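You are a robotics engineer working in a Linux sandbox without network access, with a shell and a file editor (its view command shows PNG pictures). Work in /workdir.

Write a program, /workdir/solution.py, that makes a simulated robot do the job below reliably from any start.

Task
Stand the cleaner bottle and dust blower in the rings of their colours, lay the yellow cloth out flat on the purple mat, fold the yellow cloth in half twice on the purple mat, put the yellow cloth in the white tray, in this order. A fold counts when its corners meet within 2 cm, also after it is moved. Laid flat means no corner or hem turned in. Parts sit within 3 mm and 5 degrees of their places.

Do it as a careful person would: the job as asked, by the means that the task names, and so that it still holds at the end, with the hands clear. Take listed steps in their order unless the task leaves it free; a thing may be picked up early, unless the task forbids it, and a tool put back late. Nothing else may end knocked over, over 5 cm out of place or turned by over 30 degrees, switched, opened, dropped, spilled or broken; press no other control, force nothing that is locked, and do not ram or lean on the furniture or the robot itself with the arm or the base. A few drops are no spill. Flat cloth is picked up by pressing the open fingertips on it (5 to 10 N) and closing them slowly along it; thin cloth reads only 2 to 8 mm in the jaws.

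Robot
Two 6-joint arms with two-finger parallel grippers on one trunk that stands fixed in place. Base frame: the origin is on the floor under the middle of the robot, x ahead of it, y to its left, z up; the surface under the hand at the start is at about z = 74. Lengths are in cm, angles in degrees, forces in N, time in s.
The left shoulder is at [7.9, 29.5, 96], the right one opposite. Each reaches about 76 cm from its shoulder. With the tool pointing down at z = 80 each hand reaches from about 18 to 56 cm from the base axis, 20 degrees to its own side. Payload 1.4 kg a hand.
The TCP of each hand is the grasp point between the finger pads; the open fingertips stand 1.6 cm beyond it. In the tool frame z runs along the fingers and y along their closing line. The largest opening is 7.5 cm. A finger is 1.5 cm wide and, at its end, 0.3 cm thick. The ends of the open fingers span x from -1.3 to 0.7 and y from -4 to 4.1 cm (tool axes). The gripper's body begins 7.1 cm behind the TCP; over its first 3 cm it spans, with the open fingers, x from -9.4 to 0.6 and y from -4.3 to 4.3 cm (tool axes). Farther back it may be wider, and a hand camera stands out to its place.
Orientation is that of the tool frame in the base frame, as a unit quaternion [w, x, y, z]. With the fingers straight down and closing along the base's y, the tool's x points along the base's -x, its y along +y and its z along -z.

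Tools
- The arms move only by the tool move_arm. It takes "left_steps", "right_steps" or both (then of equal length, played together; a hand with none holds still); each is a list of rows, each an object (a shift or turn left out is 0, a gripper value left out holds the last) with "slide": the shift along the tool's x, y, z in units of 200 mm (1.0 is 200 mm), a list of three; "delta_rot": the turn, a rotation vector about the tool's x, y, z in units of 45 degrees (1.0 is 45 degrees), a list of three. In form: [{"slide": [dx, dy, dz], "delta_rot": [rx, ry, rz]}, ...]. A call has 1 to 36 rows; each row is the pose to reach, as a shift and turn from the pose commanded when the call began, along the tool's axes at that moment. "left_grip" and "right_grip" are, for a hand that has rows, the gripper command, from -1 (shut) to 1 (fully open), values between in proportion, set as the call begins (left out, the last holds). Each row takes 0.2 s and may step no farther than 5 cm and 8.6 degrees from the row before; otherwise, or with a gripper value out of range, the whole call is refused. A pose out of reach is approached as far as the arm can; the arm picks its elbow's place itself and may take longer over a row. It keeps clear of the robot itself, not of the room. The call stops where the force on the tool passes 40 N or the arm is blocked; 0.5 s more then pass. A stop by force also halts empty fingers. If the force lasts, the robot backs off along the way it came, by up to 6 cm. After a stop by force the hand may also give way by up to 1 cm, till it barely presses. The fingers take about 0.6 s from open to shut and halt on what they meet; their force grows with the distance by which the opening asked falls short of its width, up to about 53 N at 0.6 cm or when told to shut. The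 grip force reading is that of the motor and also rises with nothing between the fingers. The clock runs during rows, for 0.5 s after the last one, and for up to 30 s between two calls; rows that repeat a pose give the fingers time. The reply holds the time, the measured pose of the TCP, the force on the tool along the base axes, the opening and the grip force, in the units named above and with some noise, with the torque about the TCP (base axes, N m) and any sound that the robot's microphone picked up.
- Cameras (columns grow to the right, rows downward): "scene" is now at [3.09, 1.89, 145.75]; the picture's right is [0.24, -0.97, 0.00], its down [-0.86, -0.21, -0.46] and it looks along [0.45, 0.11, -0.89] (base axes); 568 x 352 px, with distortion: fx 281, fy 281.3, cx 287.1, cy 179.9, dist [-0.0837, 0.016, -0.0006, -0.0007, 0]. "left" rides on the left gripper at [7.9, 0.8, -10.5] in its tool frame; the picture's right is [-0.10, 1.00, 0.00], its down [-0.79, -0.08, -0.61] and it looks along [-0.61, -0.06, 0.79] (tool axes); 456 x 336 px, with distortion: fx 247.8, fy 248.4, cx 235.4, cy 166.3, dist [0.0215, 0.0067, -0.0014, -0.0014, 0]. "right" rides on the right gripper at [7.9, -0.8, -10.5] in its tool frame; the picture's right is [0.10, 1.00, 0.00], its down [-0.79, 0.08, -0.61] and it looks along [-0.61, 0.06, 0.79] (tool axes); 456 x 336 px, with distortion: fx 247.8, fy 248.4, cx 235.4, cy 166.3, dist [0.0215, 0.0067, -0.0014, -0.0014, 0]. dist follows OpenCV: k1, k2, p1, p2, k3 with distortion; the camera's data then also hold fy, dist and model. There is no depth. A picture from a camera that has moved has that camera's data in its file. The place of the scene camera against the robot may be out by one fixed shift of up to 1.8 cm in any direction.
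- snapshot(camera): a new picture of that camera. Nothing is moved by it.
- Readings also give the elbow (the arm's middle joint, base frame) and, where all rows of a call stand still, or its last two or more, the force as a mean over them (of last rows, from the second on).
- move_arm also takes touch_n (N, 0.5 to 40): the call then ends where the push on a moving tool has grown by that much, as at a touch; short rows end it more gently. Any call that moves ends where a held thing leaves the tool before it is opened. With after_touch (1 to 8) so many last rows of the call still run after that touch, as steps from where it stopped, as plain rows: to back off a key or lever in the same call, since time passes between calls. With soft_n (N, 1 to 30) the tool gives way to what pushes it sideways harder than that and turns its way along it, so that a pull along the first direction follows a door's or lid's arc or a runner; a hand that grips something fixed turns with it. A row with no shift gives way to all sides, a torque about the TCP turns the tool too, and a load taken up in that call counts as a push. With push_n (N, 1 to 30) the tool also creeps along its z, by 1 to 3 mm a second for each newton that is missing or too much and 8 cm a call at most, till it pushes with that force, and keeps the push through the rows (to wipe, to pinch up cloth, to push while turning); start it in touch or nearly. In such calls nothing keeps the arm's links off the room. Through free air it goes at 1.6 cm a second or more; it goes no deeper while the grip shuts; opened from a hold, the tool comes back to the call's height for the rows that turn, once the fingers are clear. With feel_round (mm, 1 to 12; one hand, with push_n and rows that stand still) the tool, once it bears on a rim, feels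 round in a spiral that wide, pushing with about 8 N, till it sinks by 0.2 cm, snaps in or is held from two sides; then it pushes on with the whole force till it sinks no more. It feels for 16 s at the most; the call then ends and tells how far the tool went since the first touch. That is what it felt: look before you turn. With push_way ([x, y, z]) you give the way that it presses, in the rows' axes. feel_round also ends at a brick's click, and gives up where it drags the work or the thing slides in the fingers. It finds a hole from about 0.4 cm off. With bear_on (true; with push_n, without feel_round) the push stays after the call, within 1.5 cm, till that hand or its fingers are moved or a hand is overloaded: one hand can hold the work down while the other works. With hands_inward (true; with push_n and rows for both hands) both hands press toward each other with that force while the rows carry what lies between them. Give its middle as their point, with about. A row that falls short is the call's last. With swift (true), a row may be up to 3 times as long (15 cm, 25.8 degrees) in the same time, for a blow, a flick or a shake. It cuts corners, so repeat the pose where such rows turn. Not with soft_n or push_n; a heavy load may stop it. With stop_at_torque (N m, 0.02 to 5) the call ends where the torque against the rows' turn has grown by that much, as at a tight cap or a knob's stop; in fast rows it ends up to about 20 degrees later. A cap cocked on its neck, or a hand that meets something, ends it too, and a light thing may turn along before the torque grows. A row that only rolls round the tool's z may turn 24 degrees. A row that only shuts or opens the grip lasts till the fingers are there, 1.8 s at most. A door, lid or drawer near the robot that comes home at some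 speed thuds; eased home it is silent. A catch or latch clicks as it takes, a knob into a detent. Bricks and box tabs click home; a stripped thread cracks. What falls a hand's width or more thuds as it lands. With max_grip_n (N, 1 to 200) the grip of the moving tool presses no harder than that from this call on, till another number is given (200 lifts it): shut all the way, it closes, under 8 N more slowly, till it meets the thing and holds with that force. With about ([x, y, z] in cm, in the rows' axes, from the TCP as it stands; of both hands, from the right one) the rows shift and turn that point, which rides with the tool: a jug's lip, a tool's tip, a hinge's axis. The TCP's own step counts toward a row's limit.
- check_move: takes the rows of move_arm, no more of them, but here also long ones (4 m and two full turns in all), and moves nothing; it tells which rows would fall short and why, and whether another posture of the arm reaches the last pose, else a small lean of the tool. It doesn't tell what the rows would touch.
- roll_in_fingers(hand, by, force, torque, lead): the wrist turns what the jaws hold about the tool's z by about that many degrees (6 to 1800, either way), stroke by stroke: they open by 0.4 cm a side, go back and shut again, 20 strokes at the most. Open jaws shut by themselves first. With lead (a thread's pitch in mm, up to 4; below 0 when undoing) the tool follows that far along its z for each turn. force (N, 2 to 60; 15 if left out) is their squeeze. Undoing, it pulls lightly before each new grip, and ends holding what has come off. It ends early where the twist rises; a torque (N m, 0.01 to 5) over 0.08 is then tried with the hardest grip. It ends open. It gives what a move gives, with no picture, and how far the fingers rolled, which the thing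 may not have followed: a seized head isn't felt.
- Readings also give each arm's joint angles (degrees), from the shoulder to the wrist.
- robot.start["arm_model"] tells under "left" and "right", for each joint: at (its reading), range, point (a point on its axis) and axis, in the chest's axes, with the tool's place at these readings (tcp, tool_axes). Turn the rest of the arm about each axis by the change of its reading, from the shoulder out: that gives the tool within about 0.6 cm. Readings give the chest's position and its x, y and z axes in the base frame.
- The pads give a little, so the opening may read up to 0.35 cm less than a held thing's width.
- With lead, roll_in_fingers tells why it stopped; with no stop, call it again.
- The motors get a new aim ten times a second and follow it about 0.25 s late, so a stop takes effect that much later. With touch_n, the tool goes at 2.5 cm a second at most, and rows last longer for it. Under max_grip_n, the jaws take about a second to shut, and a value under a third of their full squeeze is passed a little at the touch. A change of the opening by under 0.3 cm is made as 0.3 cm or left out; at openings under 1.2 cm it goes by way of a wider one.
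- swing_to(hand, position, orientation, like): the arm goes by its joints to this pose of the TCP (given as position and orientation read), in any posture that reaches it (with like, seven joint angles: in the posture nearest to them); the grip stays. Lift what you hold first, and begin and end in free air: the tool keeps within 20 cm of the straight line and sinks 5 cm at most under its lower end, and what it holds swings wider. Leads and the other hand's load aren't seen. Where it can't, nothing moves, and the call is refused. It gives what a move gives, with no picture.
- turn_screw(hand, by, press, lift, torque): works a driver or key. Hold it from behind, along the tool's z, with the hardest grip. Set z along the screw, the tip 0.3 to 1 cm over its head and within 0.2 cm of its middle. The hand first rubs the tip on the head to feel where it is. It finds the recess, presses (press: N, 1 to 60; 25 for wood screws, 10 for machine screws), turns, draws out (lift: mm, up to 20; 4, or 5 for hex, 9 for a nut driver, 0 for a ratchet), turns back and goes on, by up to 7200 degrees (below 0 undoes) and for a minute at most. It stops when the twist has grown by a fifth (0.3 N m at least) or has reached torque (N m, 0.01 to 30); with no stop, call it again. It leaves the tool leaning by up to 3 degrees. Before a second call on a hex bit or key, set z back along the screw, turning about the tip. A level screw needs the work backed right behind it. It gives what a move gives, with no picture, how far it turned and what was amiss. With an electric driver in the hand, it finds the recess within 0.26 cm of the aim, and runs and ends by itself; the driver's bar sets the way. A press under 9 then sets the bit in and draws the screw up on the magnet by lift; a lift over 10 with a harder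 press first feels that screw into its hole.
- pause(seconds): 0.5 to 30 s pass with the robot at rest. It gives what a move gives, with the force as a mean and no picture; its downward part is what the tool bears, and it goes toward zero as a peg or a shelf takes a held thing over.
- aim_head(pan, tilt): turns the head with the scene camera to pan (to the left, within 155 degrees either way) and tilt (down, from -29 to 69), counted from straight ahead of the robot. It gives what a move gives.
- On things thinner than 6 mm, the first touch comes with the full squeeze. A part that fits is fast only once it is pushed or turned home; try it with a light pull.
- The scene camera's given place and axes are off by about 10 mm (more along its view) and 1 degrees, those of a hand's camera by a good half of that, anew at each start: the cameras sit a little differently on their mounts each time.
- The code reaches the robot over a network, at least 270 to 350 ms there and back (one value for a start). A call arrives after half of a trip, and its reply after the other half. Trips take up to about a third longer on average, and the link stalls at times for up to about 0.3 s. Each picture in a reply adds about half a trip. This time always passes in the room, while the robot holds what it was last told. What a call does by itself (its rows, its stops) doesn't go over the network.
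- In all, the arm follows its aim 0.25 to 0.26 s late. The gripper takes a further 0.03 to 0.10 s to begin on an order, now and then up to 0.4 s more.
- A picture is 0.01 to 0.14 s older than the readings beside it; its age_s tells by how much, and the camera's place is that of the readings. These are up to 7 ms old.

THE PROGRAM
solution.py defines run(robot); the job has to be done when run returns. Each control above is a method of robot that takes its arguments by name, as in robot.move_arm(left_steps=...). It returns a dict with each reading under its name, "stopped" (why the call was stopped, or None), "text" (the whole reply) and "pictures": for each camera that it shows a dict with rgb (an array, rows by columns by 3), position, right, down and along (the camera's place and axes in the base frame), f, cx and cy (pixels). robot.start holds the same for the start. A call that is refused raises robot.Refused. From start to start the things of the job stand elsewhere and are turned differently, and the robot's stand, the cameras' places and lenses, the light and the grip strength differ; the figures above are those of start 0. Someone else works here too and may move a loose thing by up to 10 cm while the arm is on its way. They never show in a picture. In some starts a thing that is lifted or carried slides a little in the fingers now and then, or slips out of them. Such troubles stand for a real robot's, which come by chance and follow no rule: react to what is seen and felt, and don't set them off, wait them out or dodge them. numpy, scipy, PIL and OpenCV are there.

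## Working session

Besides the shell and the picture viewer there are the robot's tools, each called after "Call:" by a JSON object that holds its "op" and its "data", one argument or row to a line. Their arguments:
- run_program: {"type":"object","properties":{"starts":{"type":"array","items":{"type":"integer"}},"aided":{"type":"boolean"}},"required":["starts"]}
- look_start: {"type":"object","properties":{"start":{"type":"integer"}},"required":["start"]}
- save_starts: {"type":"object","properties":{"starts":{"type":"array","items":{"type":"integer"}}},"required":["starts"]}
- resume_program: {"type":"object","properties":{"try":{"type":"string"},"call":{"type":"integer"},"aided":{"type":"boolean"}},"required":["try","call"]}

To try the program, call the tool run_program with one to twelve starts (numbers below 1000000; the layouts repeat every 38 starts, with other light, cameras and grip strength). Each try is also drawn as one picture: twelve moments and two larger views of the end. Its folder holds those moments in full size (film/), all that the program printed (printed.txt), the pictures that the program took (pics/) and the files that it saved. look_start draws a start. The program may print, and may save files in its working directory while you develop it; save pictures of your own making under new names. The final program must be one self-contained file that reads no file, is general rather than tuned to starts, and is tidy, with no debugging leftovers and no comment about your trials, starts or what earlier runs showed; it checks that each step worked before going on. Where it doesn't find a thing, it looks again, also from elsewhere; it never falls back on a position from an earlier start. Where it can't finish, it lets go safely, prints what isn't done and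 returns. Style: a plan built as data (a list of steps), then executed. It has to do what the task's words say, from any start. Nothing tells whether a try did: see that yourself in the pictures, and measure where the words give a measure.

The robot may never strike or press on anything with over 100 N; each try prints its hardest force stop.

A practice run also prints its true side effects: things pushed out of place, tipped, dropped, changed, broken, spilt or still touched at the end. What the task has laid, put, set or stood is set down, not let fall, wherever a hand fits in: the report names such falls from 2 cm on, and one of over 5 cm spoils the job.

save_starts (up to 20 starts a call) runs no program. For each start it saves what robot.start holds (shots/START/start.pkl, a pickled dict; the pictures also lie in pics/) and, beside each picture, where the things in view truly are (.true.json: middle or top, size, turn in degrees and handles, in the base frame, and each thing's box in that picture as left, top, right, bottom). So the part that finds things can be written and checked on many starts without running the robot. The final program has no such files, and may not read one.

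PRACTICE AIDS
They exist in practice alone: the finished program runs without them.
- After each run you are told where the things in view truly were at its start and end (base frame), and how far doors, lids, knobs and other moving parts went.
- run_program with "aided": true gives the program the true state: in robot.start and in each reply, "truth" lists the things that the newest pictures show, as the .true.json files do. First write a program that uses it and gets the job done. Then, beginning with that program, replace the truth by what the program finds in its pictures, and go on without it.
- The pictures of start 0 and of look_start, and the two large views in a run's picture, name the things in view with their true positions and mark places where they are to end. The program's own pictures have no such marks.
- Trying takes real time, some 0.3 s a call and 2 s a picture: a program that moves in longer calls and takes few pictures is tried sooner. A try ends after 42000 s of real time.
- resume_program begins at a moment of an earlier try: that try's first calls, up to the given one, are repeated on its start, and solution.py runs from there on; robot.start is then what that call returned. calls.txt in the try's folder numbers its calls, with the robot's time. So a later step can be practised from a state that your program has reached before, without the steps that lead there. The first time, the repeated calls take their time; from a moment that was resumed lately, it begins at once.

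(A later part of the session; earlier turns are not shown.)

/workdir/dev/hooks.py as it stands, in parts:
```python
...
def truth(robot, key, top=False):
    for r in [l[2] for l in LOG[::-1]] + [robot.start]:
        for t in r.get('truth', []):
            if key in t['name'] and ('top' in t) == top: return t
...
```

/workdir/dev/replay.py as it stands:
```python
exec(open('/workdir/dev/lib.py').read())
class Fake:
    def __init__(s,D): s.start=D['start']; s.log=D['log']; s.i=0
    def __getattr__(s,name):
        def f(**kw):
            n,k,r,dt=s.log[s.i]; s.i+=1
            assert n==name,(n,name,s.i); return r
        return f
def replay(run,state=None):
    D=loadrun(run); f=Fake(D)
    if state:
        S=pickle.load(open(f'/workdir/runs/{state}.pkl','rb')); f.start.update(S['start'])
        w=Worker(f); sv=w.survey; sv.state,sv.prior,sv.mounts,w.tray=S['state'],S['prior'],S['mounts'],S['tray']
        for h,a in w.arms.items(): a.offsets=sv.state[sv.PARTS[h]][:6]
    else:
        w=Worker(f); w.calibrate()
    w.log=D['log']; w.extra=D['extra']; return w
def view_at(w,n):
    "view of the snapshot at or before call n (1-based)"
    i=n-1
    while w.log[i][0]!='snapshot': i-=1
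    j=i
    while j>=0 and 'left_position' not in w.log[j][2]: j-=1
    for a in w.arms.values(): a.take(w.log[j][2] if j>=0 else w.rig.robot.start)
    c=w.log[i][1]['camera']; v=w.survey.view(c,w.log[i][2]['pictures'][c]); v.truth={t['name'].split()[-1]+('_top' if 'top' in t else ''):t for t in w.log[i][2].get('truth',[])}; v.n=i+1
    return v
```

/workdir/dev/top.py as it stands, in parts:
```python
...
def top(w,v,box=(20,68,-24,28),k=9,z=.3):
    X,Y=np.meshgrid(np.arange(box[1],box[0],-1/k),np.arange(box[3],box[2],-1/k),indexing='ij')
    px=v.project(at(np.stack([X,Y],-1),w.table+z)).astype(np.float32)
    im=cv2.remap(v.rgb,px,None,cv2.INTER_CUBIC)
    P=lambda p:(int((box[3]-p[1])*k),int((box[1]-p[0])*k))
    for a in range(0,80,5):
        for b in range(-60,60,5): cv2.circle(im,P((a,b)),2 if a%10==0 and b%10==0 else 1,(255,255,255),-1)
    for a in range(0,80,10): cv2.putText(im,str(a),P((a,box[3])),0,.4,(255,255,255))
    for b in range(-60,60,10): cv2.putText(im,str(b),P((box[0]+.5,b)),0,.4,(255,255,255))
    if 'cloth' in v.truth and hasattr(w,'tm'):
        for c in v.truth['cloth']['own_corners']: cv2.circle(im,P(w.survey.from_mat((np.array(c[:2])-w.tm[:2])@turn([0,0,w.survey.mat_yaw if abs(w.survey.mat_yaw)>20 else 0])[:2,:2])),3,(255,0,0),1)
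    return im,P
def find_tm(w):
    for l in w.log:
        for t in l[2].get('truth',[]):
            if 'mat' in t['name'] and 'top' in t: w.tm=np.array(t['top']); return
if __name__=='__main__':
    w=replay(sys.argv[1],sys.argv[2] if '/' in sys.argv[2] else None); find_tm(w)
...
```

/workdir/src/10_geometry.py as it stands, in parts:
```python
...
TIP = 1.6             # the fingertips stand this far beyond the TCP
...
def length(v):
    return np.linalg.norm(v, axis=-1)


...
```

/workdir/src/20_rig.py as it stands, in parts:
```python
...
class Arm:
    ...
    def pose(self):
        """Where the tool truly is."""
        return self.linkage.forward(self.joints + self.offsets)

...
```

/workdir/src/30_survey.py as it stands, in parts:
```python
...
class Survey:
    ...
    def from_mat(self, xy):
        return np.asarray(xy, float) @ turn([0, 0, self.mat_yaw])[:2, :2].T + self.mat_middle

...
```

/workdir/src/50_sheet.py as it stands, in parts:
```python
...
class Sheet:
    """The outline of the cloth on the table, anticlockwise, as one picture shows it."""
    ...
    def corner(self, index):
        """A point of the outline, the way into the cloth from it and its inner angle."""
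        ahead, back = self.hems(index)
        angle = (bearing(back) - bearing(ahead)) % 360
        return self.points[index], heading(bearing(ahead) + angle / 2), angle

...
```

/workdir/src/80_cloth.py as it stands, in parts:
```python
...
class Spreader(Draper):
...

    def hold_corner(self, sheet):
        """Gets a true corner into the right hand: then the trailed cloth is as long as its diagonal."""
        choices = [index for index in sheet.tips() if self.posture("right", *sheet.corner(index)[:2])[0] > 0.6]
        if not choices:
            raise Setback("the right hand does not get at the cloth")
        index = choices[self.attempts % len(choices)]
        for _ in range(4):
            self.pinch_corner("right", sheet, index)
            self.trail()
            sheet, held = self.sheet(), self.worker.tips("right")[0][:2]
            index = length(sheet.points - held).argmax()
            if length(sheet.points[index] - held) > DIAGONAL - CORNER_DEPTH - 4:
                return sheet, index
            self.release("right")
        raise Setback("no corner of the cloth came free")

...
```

```bash
cd /workdir && cat dev/e13.py dev/e14.py dev/e19.py dev/e20.py dev/e21.py dev/e22.py dev/e23.py | cut -c1-260; ls runs/025_start0; head -20 runs/025_start0/dbg.txt | cut -c1-220
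```

```text
def exp_lay(robot, depth, inset, opening):
    w, d = resumed(robot, '018_start0/stood')
    d.release('right'); sheet = report(d, 'before')
    P = sheet.points[sheet.four(w.survey.mat_yaw)]; u = unit(P[3] - P[0]); n = -left_of(u)
    D = SIDE - sum(corner_c(d, h, c, n, s * u, depth, inset, opening) for h, c, s in (('left', P[3], -1), ('right', P[0], 1)))
    dbg('apart', d.apart(), D)
    def pair(st, **k): d.carry({h: [d.tips(h, x, s * sp / 2, z, -s * 90, 8) for x, z, sp in st] for h, s in SIGN.items()}, **k)
    pair([(45, 20, D - .5), (60, 39, D), (68, 39, D)], hold=4); peek('hang'); peek('hang', 'left'); peek('hang', 'right'); dbg('forces', [a.force for a in d.arms.values()])
    pair([(67, 34, D), (40, 6, D), (32, 2.5, D), (31, 2, D - .4)]); peek('laid', 'left'); peek('laid', 'right')
    d.release(*HANDS); peek('freed', 'left'); peek('freed', 'right')
    sheet = report(d, 'lay2'); save_state(w, 'lay2')
    P = sheet.points[sheet.four(w.survey.mat_yaw)]; u = unit(P[2] - P[1]); n = -left_of(u)
    slide(d, {'left': P[2] - 3 * u - 4 * n, 'right': P[1] + 3 * u - 4 * n}, 7 * n, lean=25); peek('slid', 'left'); peek('slid', 'right')
    sheet = report(d, 'slid'); save_state(w, 'slid')
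def fold_test(robot, opening, shift):
    w, d = resumed(robot, '015_start0/flat')
    sheet = report(d, 'before'); P = sheet.points[sheet.four(w.survey.mat_yaw)]
    for h, (a, b) in zip(HANDS, ((P[2], P[3]), (P[0], P[1]))):
        n = left_of(unit(b - a)); p = (a + b) / 2 + 1.3 * n
        axes = d.hover(h, p, n, 3.5, 15); peek('hem', h)
        d.pinch(h, p, axes)
    D = d.apart() + .5
    def pair(st, **k): d.carry({h: [d.tips(h, x, s * sp / 2, z, -s * 88, 10, s * t) for x, z, sp, t in st] for h, s in SIGN.items()}, **k)
    x0 = d.on_bench(p)[0]
    pair([(x0, 10, D, 0), (x0 + 4, 21, D, 10), (57, 20, D, 20)], hold=4); peek('hang1'); peek('hang1', 'left')
    pair([(55, 16, D, 30), (42, 4, D, 35), (34, 1.5, D, 40), (33, .8, D - .5, 40)], step=2)
    w.rig.grip(HANDS, 2.5); d.held.clear()
    w.sweep({h: [shifted(w.tips(h), v) for v in ([-2, 0, .5], [-4, 0, 9])] for h in HANDS}); peek('f1', 'left'); peek('f1', 'right')
    sheet = report(d, 'fold1'); save_state(w, 'fold1')
    P = sheet.points[sheet.four(w.survey.mat_yaw)]; c = P.mean(0); n = unit(P[1] + P[2] - P[0] - P[3])
    d.pinch('left', c + shift * n, d.hover('left', c + shift * n, n, opening)); peek('two', 'left')
    x, y = d.on_bench(c + shift * n)
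    d.carry({'left': [d.tips('left', x, y, 10, 0), d.tips('left', x, y - 3, 22, 0), d.tips('left', x, y - 13, 21, 0)]}, hold=3); peek('hang2')
    d.carry({'left': [d.tips('left', x, y - 12, 17, 0), d.tips('left', x, y + 2, 4, 0, 10, -30), d.tips('left', x, y + 9, 1, 0, 10, -40)]}, step=2)
    w.rig.grip(['left'], 3); d.held.clear()
    w.sweep({'left': [shifted(w.tips('left'), v) for v in ([0, 2, .5], [0, 4, 9])]}); peek('f2', 'left')
    report(d, 'fold2'); save_state(w, 'fold2')
def run(robot):
    dbg('t', robot.start['t'], os.getcwd(), time.time())
    try:
        if robot.start['right_finger_gap'] < 1: exp_lay(robot, 1.9, 1.2, 3.2)
        else: fold_test(robot, 7, 0)
    except (Trouble, Setback) as e:
        dbg('TROUBLE', e); peek('trouble')
    finally:
        dump(robot, TAGS); dbg('end', time.time())
def run(robot):
    try:
        w, d = resumed(robot, '018_start0/stood')
        smooth_release(d, heading(180))
        sheet = report(d, 'flat'); P = sheet.points[sheet.four(w.survey.mat_yaw)]
        way = fold(d, {'left': (P[2], P[3]), 'right': (P[0], P[1])}, {'left': 8, 'right': 8}, {'left': 1.3, 'right': 1.3}, 3.8, -1, 48, np.array([37, -3]))
        sheet = report(d, 'fold1'); dbg('GAPS', corner_gaps(robot)); P = sheet.points[sheet.four(bearing(way) + 90)]
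        fold(d, {'left': (P[2], P[3]), 'right': (P[0], P[1])}, {'left': 28, 'right': 28}, {'left': 2.3, 'right': 2.0}, 4.5, -1, 0, np.array([36, 12]), force=12, height=.4, twist=8)
        sheet = report(d, 'fold2'); dbg('GAPS', corner_gaps(robot)); closeup(d, 'packet')
    except (Trouble, Setback) as e:
        dbg('TROUBLE', e); peek('trouble')
    finally:
        dump(robot, TAGS)
def run(robot):
    try:
        w, d = resumed(robot, '018_start0/stood')
        if robot.start['t'] < 400:
            flip1(d, roll=0); report(d, 'fold1'); dbg('GAPS', corner_gaps(robot))
        else:
            flip2(d); report(d, 'fold2'); dbg('GAPS', gaps_text(robot))
        closeup(d, 'packet')
    except (Trouble, Setback) as e:
        dbg('TROUBLE', e); peek('trouble')
    finally:
        dump(robot, TAGS)
def run(robot):
    try:
        w, d = resumed(robot, '018_start0/stood')
        if robot.start['t'] < 380:
            fold_a(d); report(d, 'fold1'); dbg('GAPS', corner_gaps(robot), 'CALL', len(LOG))
        fold_b(d); report(d, 'fold2'); dbg('GAPS', gaps_text(robot))
        closeup(d, 'packet')
    except (Trouble, Setback) as e:
        dbg('TROUBLE', e); peek('trouble')
    finally:
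        dump(robot, TAGS)
def run(robot):
    try:
        w, d = resumed(robot, '018_start0/stood'); v = run_number() % 2
        C = own(corners_now(d))[:, :2]; mid, line, span = pair_now(d); way = -left_of(line)
        far = C[np.argsort(C @ way)[2:]]; far = far[np.argsort(-far @ line)]
        if v == 0: pat_sweep(d, {h: c - .7 * way - SIGN[h] * .8 * line for h, c in zip(HANDS, far)}, way)
        else:
            w.rig.grip(HANDS, 3); d.held.clear(); rise(d, HANDS, 3.6)
            anchored_spread(d, {h: c - SIGN[h] * 1.0 * line for h, c in zip(HANDS, far)}, way, axes={h: facing(bearing(-SIGN[h] * line), 8) for h in HANDS})
        report(d, 'fold1'); dbg('GAPS', corner_gaps(robot), 'CALL', len(LOG))
        fold_mu(d, from_open=(.5, .33)[v]); report(d, 'fold2'); dbg('GAPS', gaps_text(robot))
        closeup(d, 'packet')
    except (Trouble, Setback) as e:
        dbg('TROUBLE', e); peek('trouble')
    finally:
        dump(robot, TAGS)
def run(robot):
    try:
        w, d = resumed(robot, '018_start0/stood'); v = run_number() % 2
        to_tray(d, anchored=v == 1)
    except (Trouble, Setback) as e:
        dbg('TROUBLE', e); peek('trouble')
    finally:
        dump(robot, TAGS)
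def run(robot):
    try:
        w, d = resumed(robot, '018_start0/stood'); v = run_number() % 2
        brush(d, (1.9, 1.3), (0, 4)[v])
    except (Trouble, Setback) as e:
        dbg('TROUBLE', e); peek('trouble')
    finally:
        dump(robot, TAGS)
calls.txt
dbg.txt
film
film.png
log.pkl
pics
printed.txt
solution.py
[7]   <flat> t=353 open 0.99 top 0.7 (24.7 22.1 0.1) (60.1 21.5 0.2) (60.1 -13.7 0.4) (24.4 -13.5 0.6) sides [35.4 35.2 35.7 35.6]
[7] flat share 1.011 sides [35.1 34.9 34.9 35.5] diag [49.4 49.9] ang [98, 94, 98, 94] dev -0.3/0.0 -0.5/0.1 -0.3/0.0 -0.4/0.0
[9] hem left [59.77 21.41] [24.88 21.99] close [ 0.51 -0.19] [-0.04 -0.23] len 35.4
[9] slack left 43.61062930445672
[11] hem right [ 24.82 -13.54] [ 59.94 -13.47] close [-0.72  0.32] [-0.11 -0.13] len 35.7
[11] slack right 52.078975967219336
[15] pressed both [(np.float64(0.1), array([-0.01, -0.01]), array([ 0.34, -0.43,  8.4 ])), (np.float64(-0.19), array([-0.04, -0.07]), array([-0.24,  0.14,  7.39]))]
[16]   <c> t=370 open 0.99 top 0.7 (24.7 22.1 0.1) (60.1 21.5 0.2) (60.1 -13.7 0.4) (24.4 -13.5 0.6) sides [35.4 35.2 35.7 35.6]
[18]   <c> t=378 open 0.90 top 1.6 (28.6 22.9 0.1) (58.7 21.4 0.2) (58.2 -14.2 0.3) (25.9 -12.7 0.6) sides [30.2 35.6 32.3 35.7]
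[18] closed [0.23, 0.25] moved (3.8 0.8) (-1.4 -0.1) (-1.9 -0.5) (1.5 0.8)
[23]   <hang> t=386 open 0.12 top 21.0 (38.6 27.1 5.3) (42.1 27.8 3.9) (66.9 2.6 4.2) (64.3 2.6 3.5) sides [ 3.9 35.4  2.7 35.6]
[23]    margin left -5.2 at [25.    8.18 75.  ]
[23]    margin right -3.8 at [ 49.   -14.18  75.  ]
[24]    REACH right hand row 25 (row 25: joint 4, 6 at its end (1 is at the shoulder); short by 0.9 cm and 1.0 degrees)
[24] TROUBLE the cloth did not come along
[25]   <trouble> t=392 open 0.47 top 5.3 (36.5 24.4 0.5) (39.7 25.3 0.1) (65.5 1.2 0.3) (64.2 1.7 0.1) sides [ 3.3 35.3  1.4 35.9]
```

```bash
cd /workdir && grep -E "<(pull|laid|fold1|fold2|before)>|GAPS|vision|closed" runs/035_start0/dbg.txt | cut -c1-200; for r in 036 037 038; do echo $r; grep -E "<(fold1|fold2|laid)>|GAPS|closed" runs/${r}_start0/dbg.txt | cut -c1-200; done; grep -E "GAPS|closed|laid|rim" runs/043_start0/dbg.txt | grep -v "<" | cut -c1-200; grep -E "brushed" runs/050_start0/dbg.txt
```

```text
[23]   <fold1> t=422 open 0.51 top 2.0 (51.3 21.3 1.4) (52.8 21.0 0.1) (51.9 -14.3 0.2) (51.6 -13.9 1.7) sides [ 2.  35.3  1.6 35.1]
[23] GAPS [2.0, 35.5, 35.3, 35.1, 34.9, 1.6] CALL 23
[24]   <before> t=422 open 0.51 top 2.0 (51.3 21.3 1.4) (52.8 21.0 0.1) (51.9 -14.3 0.2) (51.6 -13.9 1.7) sides [ 2.  35.3  1.6 35.1]
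[33] closed 0.37 moved (-0.6 0.1) (-1.0 0.8) (0.0 0.5) (0.2 0.8)
[45]   <laid> t=451 open 0.26 top 4.5 (51.2 -4.7 4.5) (51.3 -3.4 3.5) (52.3 -10.1 0.3) (52.1 -9.6 1.8) sides [1.6 7.4 1.6 5.6]
[56]   <fold2> t=467 open 0.26 top 3.2 (51.6 -10.9 1.1) (52.4 -9.9 1.1) (52.3 -10.1 0.3) (52.2 -10.4 0.4) sides [1.3 0.8 0.3 1. ]
[56] GAPS max 1.3  (-0.5 -0.6 1.1) (0.3 0.4 1.1) (0.2 0.2 0.3) (0.1 -0.1 0.4)
036
[10] closed 0.0 max 1.3  (-0.5 -0.6 1.1) (0.3 0.4 1.1) (0.2 0.2 0.3) (0.1 -0.1 0.4)
037
[13] closed 0.0 max 1.3  (-0.5 -0.6 1.1) (0.3 0.4 1.1) (0.2 0.2 0.3) (0.1 -0.1 0.4)
038
[10] closed 0.82 max 2.0  (-0.5 -0.6 0.9) (0.4 1.2 0.7) (0.2 -0.3 0.3) (-0.0 -0.4 0.5)
[27] GAPS max 5.8  (0.1 -2.4 0.8) (1.5 -0.4 0.9) (0.1 3.4 0.5) (-1.6 -0.7 1.4)
[13] closed 0.56 max 1.8  (-0.6 -0.6 0.9) (0.4 1.0 0.8) (0.1 -0.1 0.3) (0.0 -0.4 0.4)
[16] before rim max 1.8  (-0.5 -0.4 1.2) (0.4 1.1 0.8) (0.1 -0.4 0.4) (-0.1 -0.3 0.5)
[19] on rim max 3.2  (-0.3 -0.7 2.0) (0.5 0.7 3.5) (0.1 0.4 0.3) (-0.2 -0.4 1.2)
[23] laid max 2.0  (-0.4 -0.3 1.3) (0.6 1.3 1.0) (0.0 -0.6 0.8) (-0.3 -0.5 0.9)
[30] GAPS max 2.0  (-0.4 -0.3 1.3) (0.7 1.3 1.0) (-0.1 -0.6 0.8) (-0.3 -0.5 0.9)
[11] brushed 1.9 max 1.3  (-0.5 -0.5 1.0) (0.2 0.3 1.0) (0.2 0.2 0.3) (0.1 -0.1 0.4)
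[18] brushed 1.3 max 1.3  (-0.5 -0.5 1.0) (0.2 0.3 0.9) (0.2 0.2 0.3) (0.1 -0.1 0.4)
```

```bash
cd /workdir && cat > dev/t5.py <<'E'
exec(open('/workdir/dev/top.py').read().split("if __name__")[0])
for s in (0,1,2,3,7):
    run=f'018_start{s}'; w=replay(run); find_tm(w); row=[]
    for t,n in w.extra:
        if t!='hold_corner': continue
        v=view_at(w,n); sh=Sheet(v,w.survey); a=w.arms['right']; held=(a.pose[0]+TIP*a.pose[1][:,2])[:2]
        C=np.array(v.truth['cloth']['own_corners']); C=w.survey.from_mat(C[:,:2]-w.tm[:2]); i=length(sh.points-held).argmax()
        row.append('%.0f/%.2f/%d(%.0f,%.0f)'%(length(sh.points[i]-held),sh.share,sh.corner(i)[2],length(C-held).min(),length(C-sh.points[i]).min()))
    print(s,' '.join(row))
E
python dev/t5.py
```

```text
0 39/0.34/67(1,0) 44/0.37/108(3,1) 42/0.39/96(2,1) 42/0.40/95(2,1) 44/0.39/96(2,0) 43/0.48/102(2,0) 41/0.47/104(2,1) 41/0.53/102(2,0) 42/0.44/100(2,0) 44/0.50/87(2,0) 41/0.45/93(1,1) 41/0.52/114(2,0) 45/0.32/75(0,1)
1 37/0.33/93(8,1) 42/0.30/63(3,1) 40/0.47/49(1,1) 45/0.41/66(2,1) 41/0.44/95(2,1) 40/0.42/97(3,1) 43/0.40/104(1,0) 39/0.32/94(1,2) 40/0.40/104(4,1) 38/0.39/115(1,1) 40/0.38/95(0,2) 40/0.32/96(1,1) 41/0.40/86(2,1) 40/0.45/134(1,2) 41/0.46/98(0,1) 41/0.36/128(2,2) 40/0.45/128(4,1) 42/0.48/107(0,0) 40/0.56/117(2,0) 33/0.40/94(5,2) 39/0.43/122(1,0) 41/0.42/112(1,1) 41/0.41/99(2,1)
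2 28/0.29/87(4,1) 46/0.41/95(2,1) 45/0.49/97(3,1) 33/0.27/65(4,1) 40/0.34/101(1,1)
3 31/0.30/90(9,1) 34/0.33/88(2,0) 45/0.41/91(3,0) 46/0.36/56(3,1) 38/0.32/81(2,0) 42/0.36/44(2,1) 41/0.42/81(2,0) 42/0.34/62(0,1) 41/0.41/96(2,1) 41/0.28/76(3,1) 40/0.40/54(1,1) 42/0.38/53(1,1) 40/0.35/122(2,1) 42/0.48/106(1,0) 36/0.43/110(1,0) 38/0.35/101(2,0)
7 30/0.32/93(8,0) 41/0.46/87(3,0) 41/0.33/60(3,1) 39/0.49/85(3,1) 40/0.35/79(1,1) 41/0.36/66(3,1) 45/0.50/80(1,0) 41/0.30/47(2,1) 41/0.28/70(1,0) 41/0.45/82(3,2) 39/0.33/78(3,1) 40/0.45/80(2,2) 40/0.34/55(2,0) 40/0.30/44(2,0) 38/0.42/68(3,2) 40/0.32/62(2,1) 37/0.33/66(3,2) 39/0.38/67(2,1) 38/0.34/76(3,1) 39/0.33/74(6,1) 41/0.28/40(2,1) 38/0.42/58(2,2) 38/0.37/40(1,1) 45/0.45/107(0,0)
```

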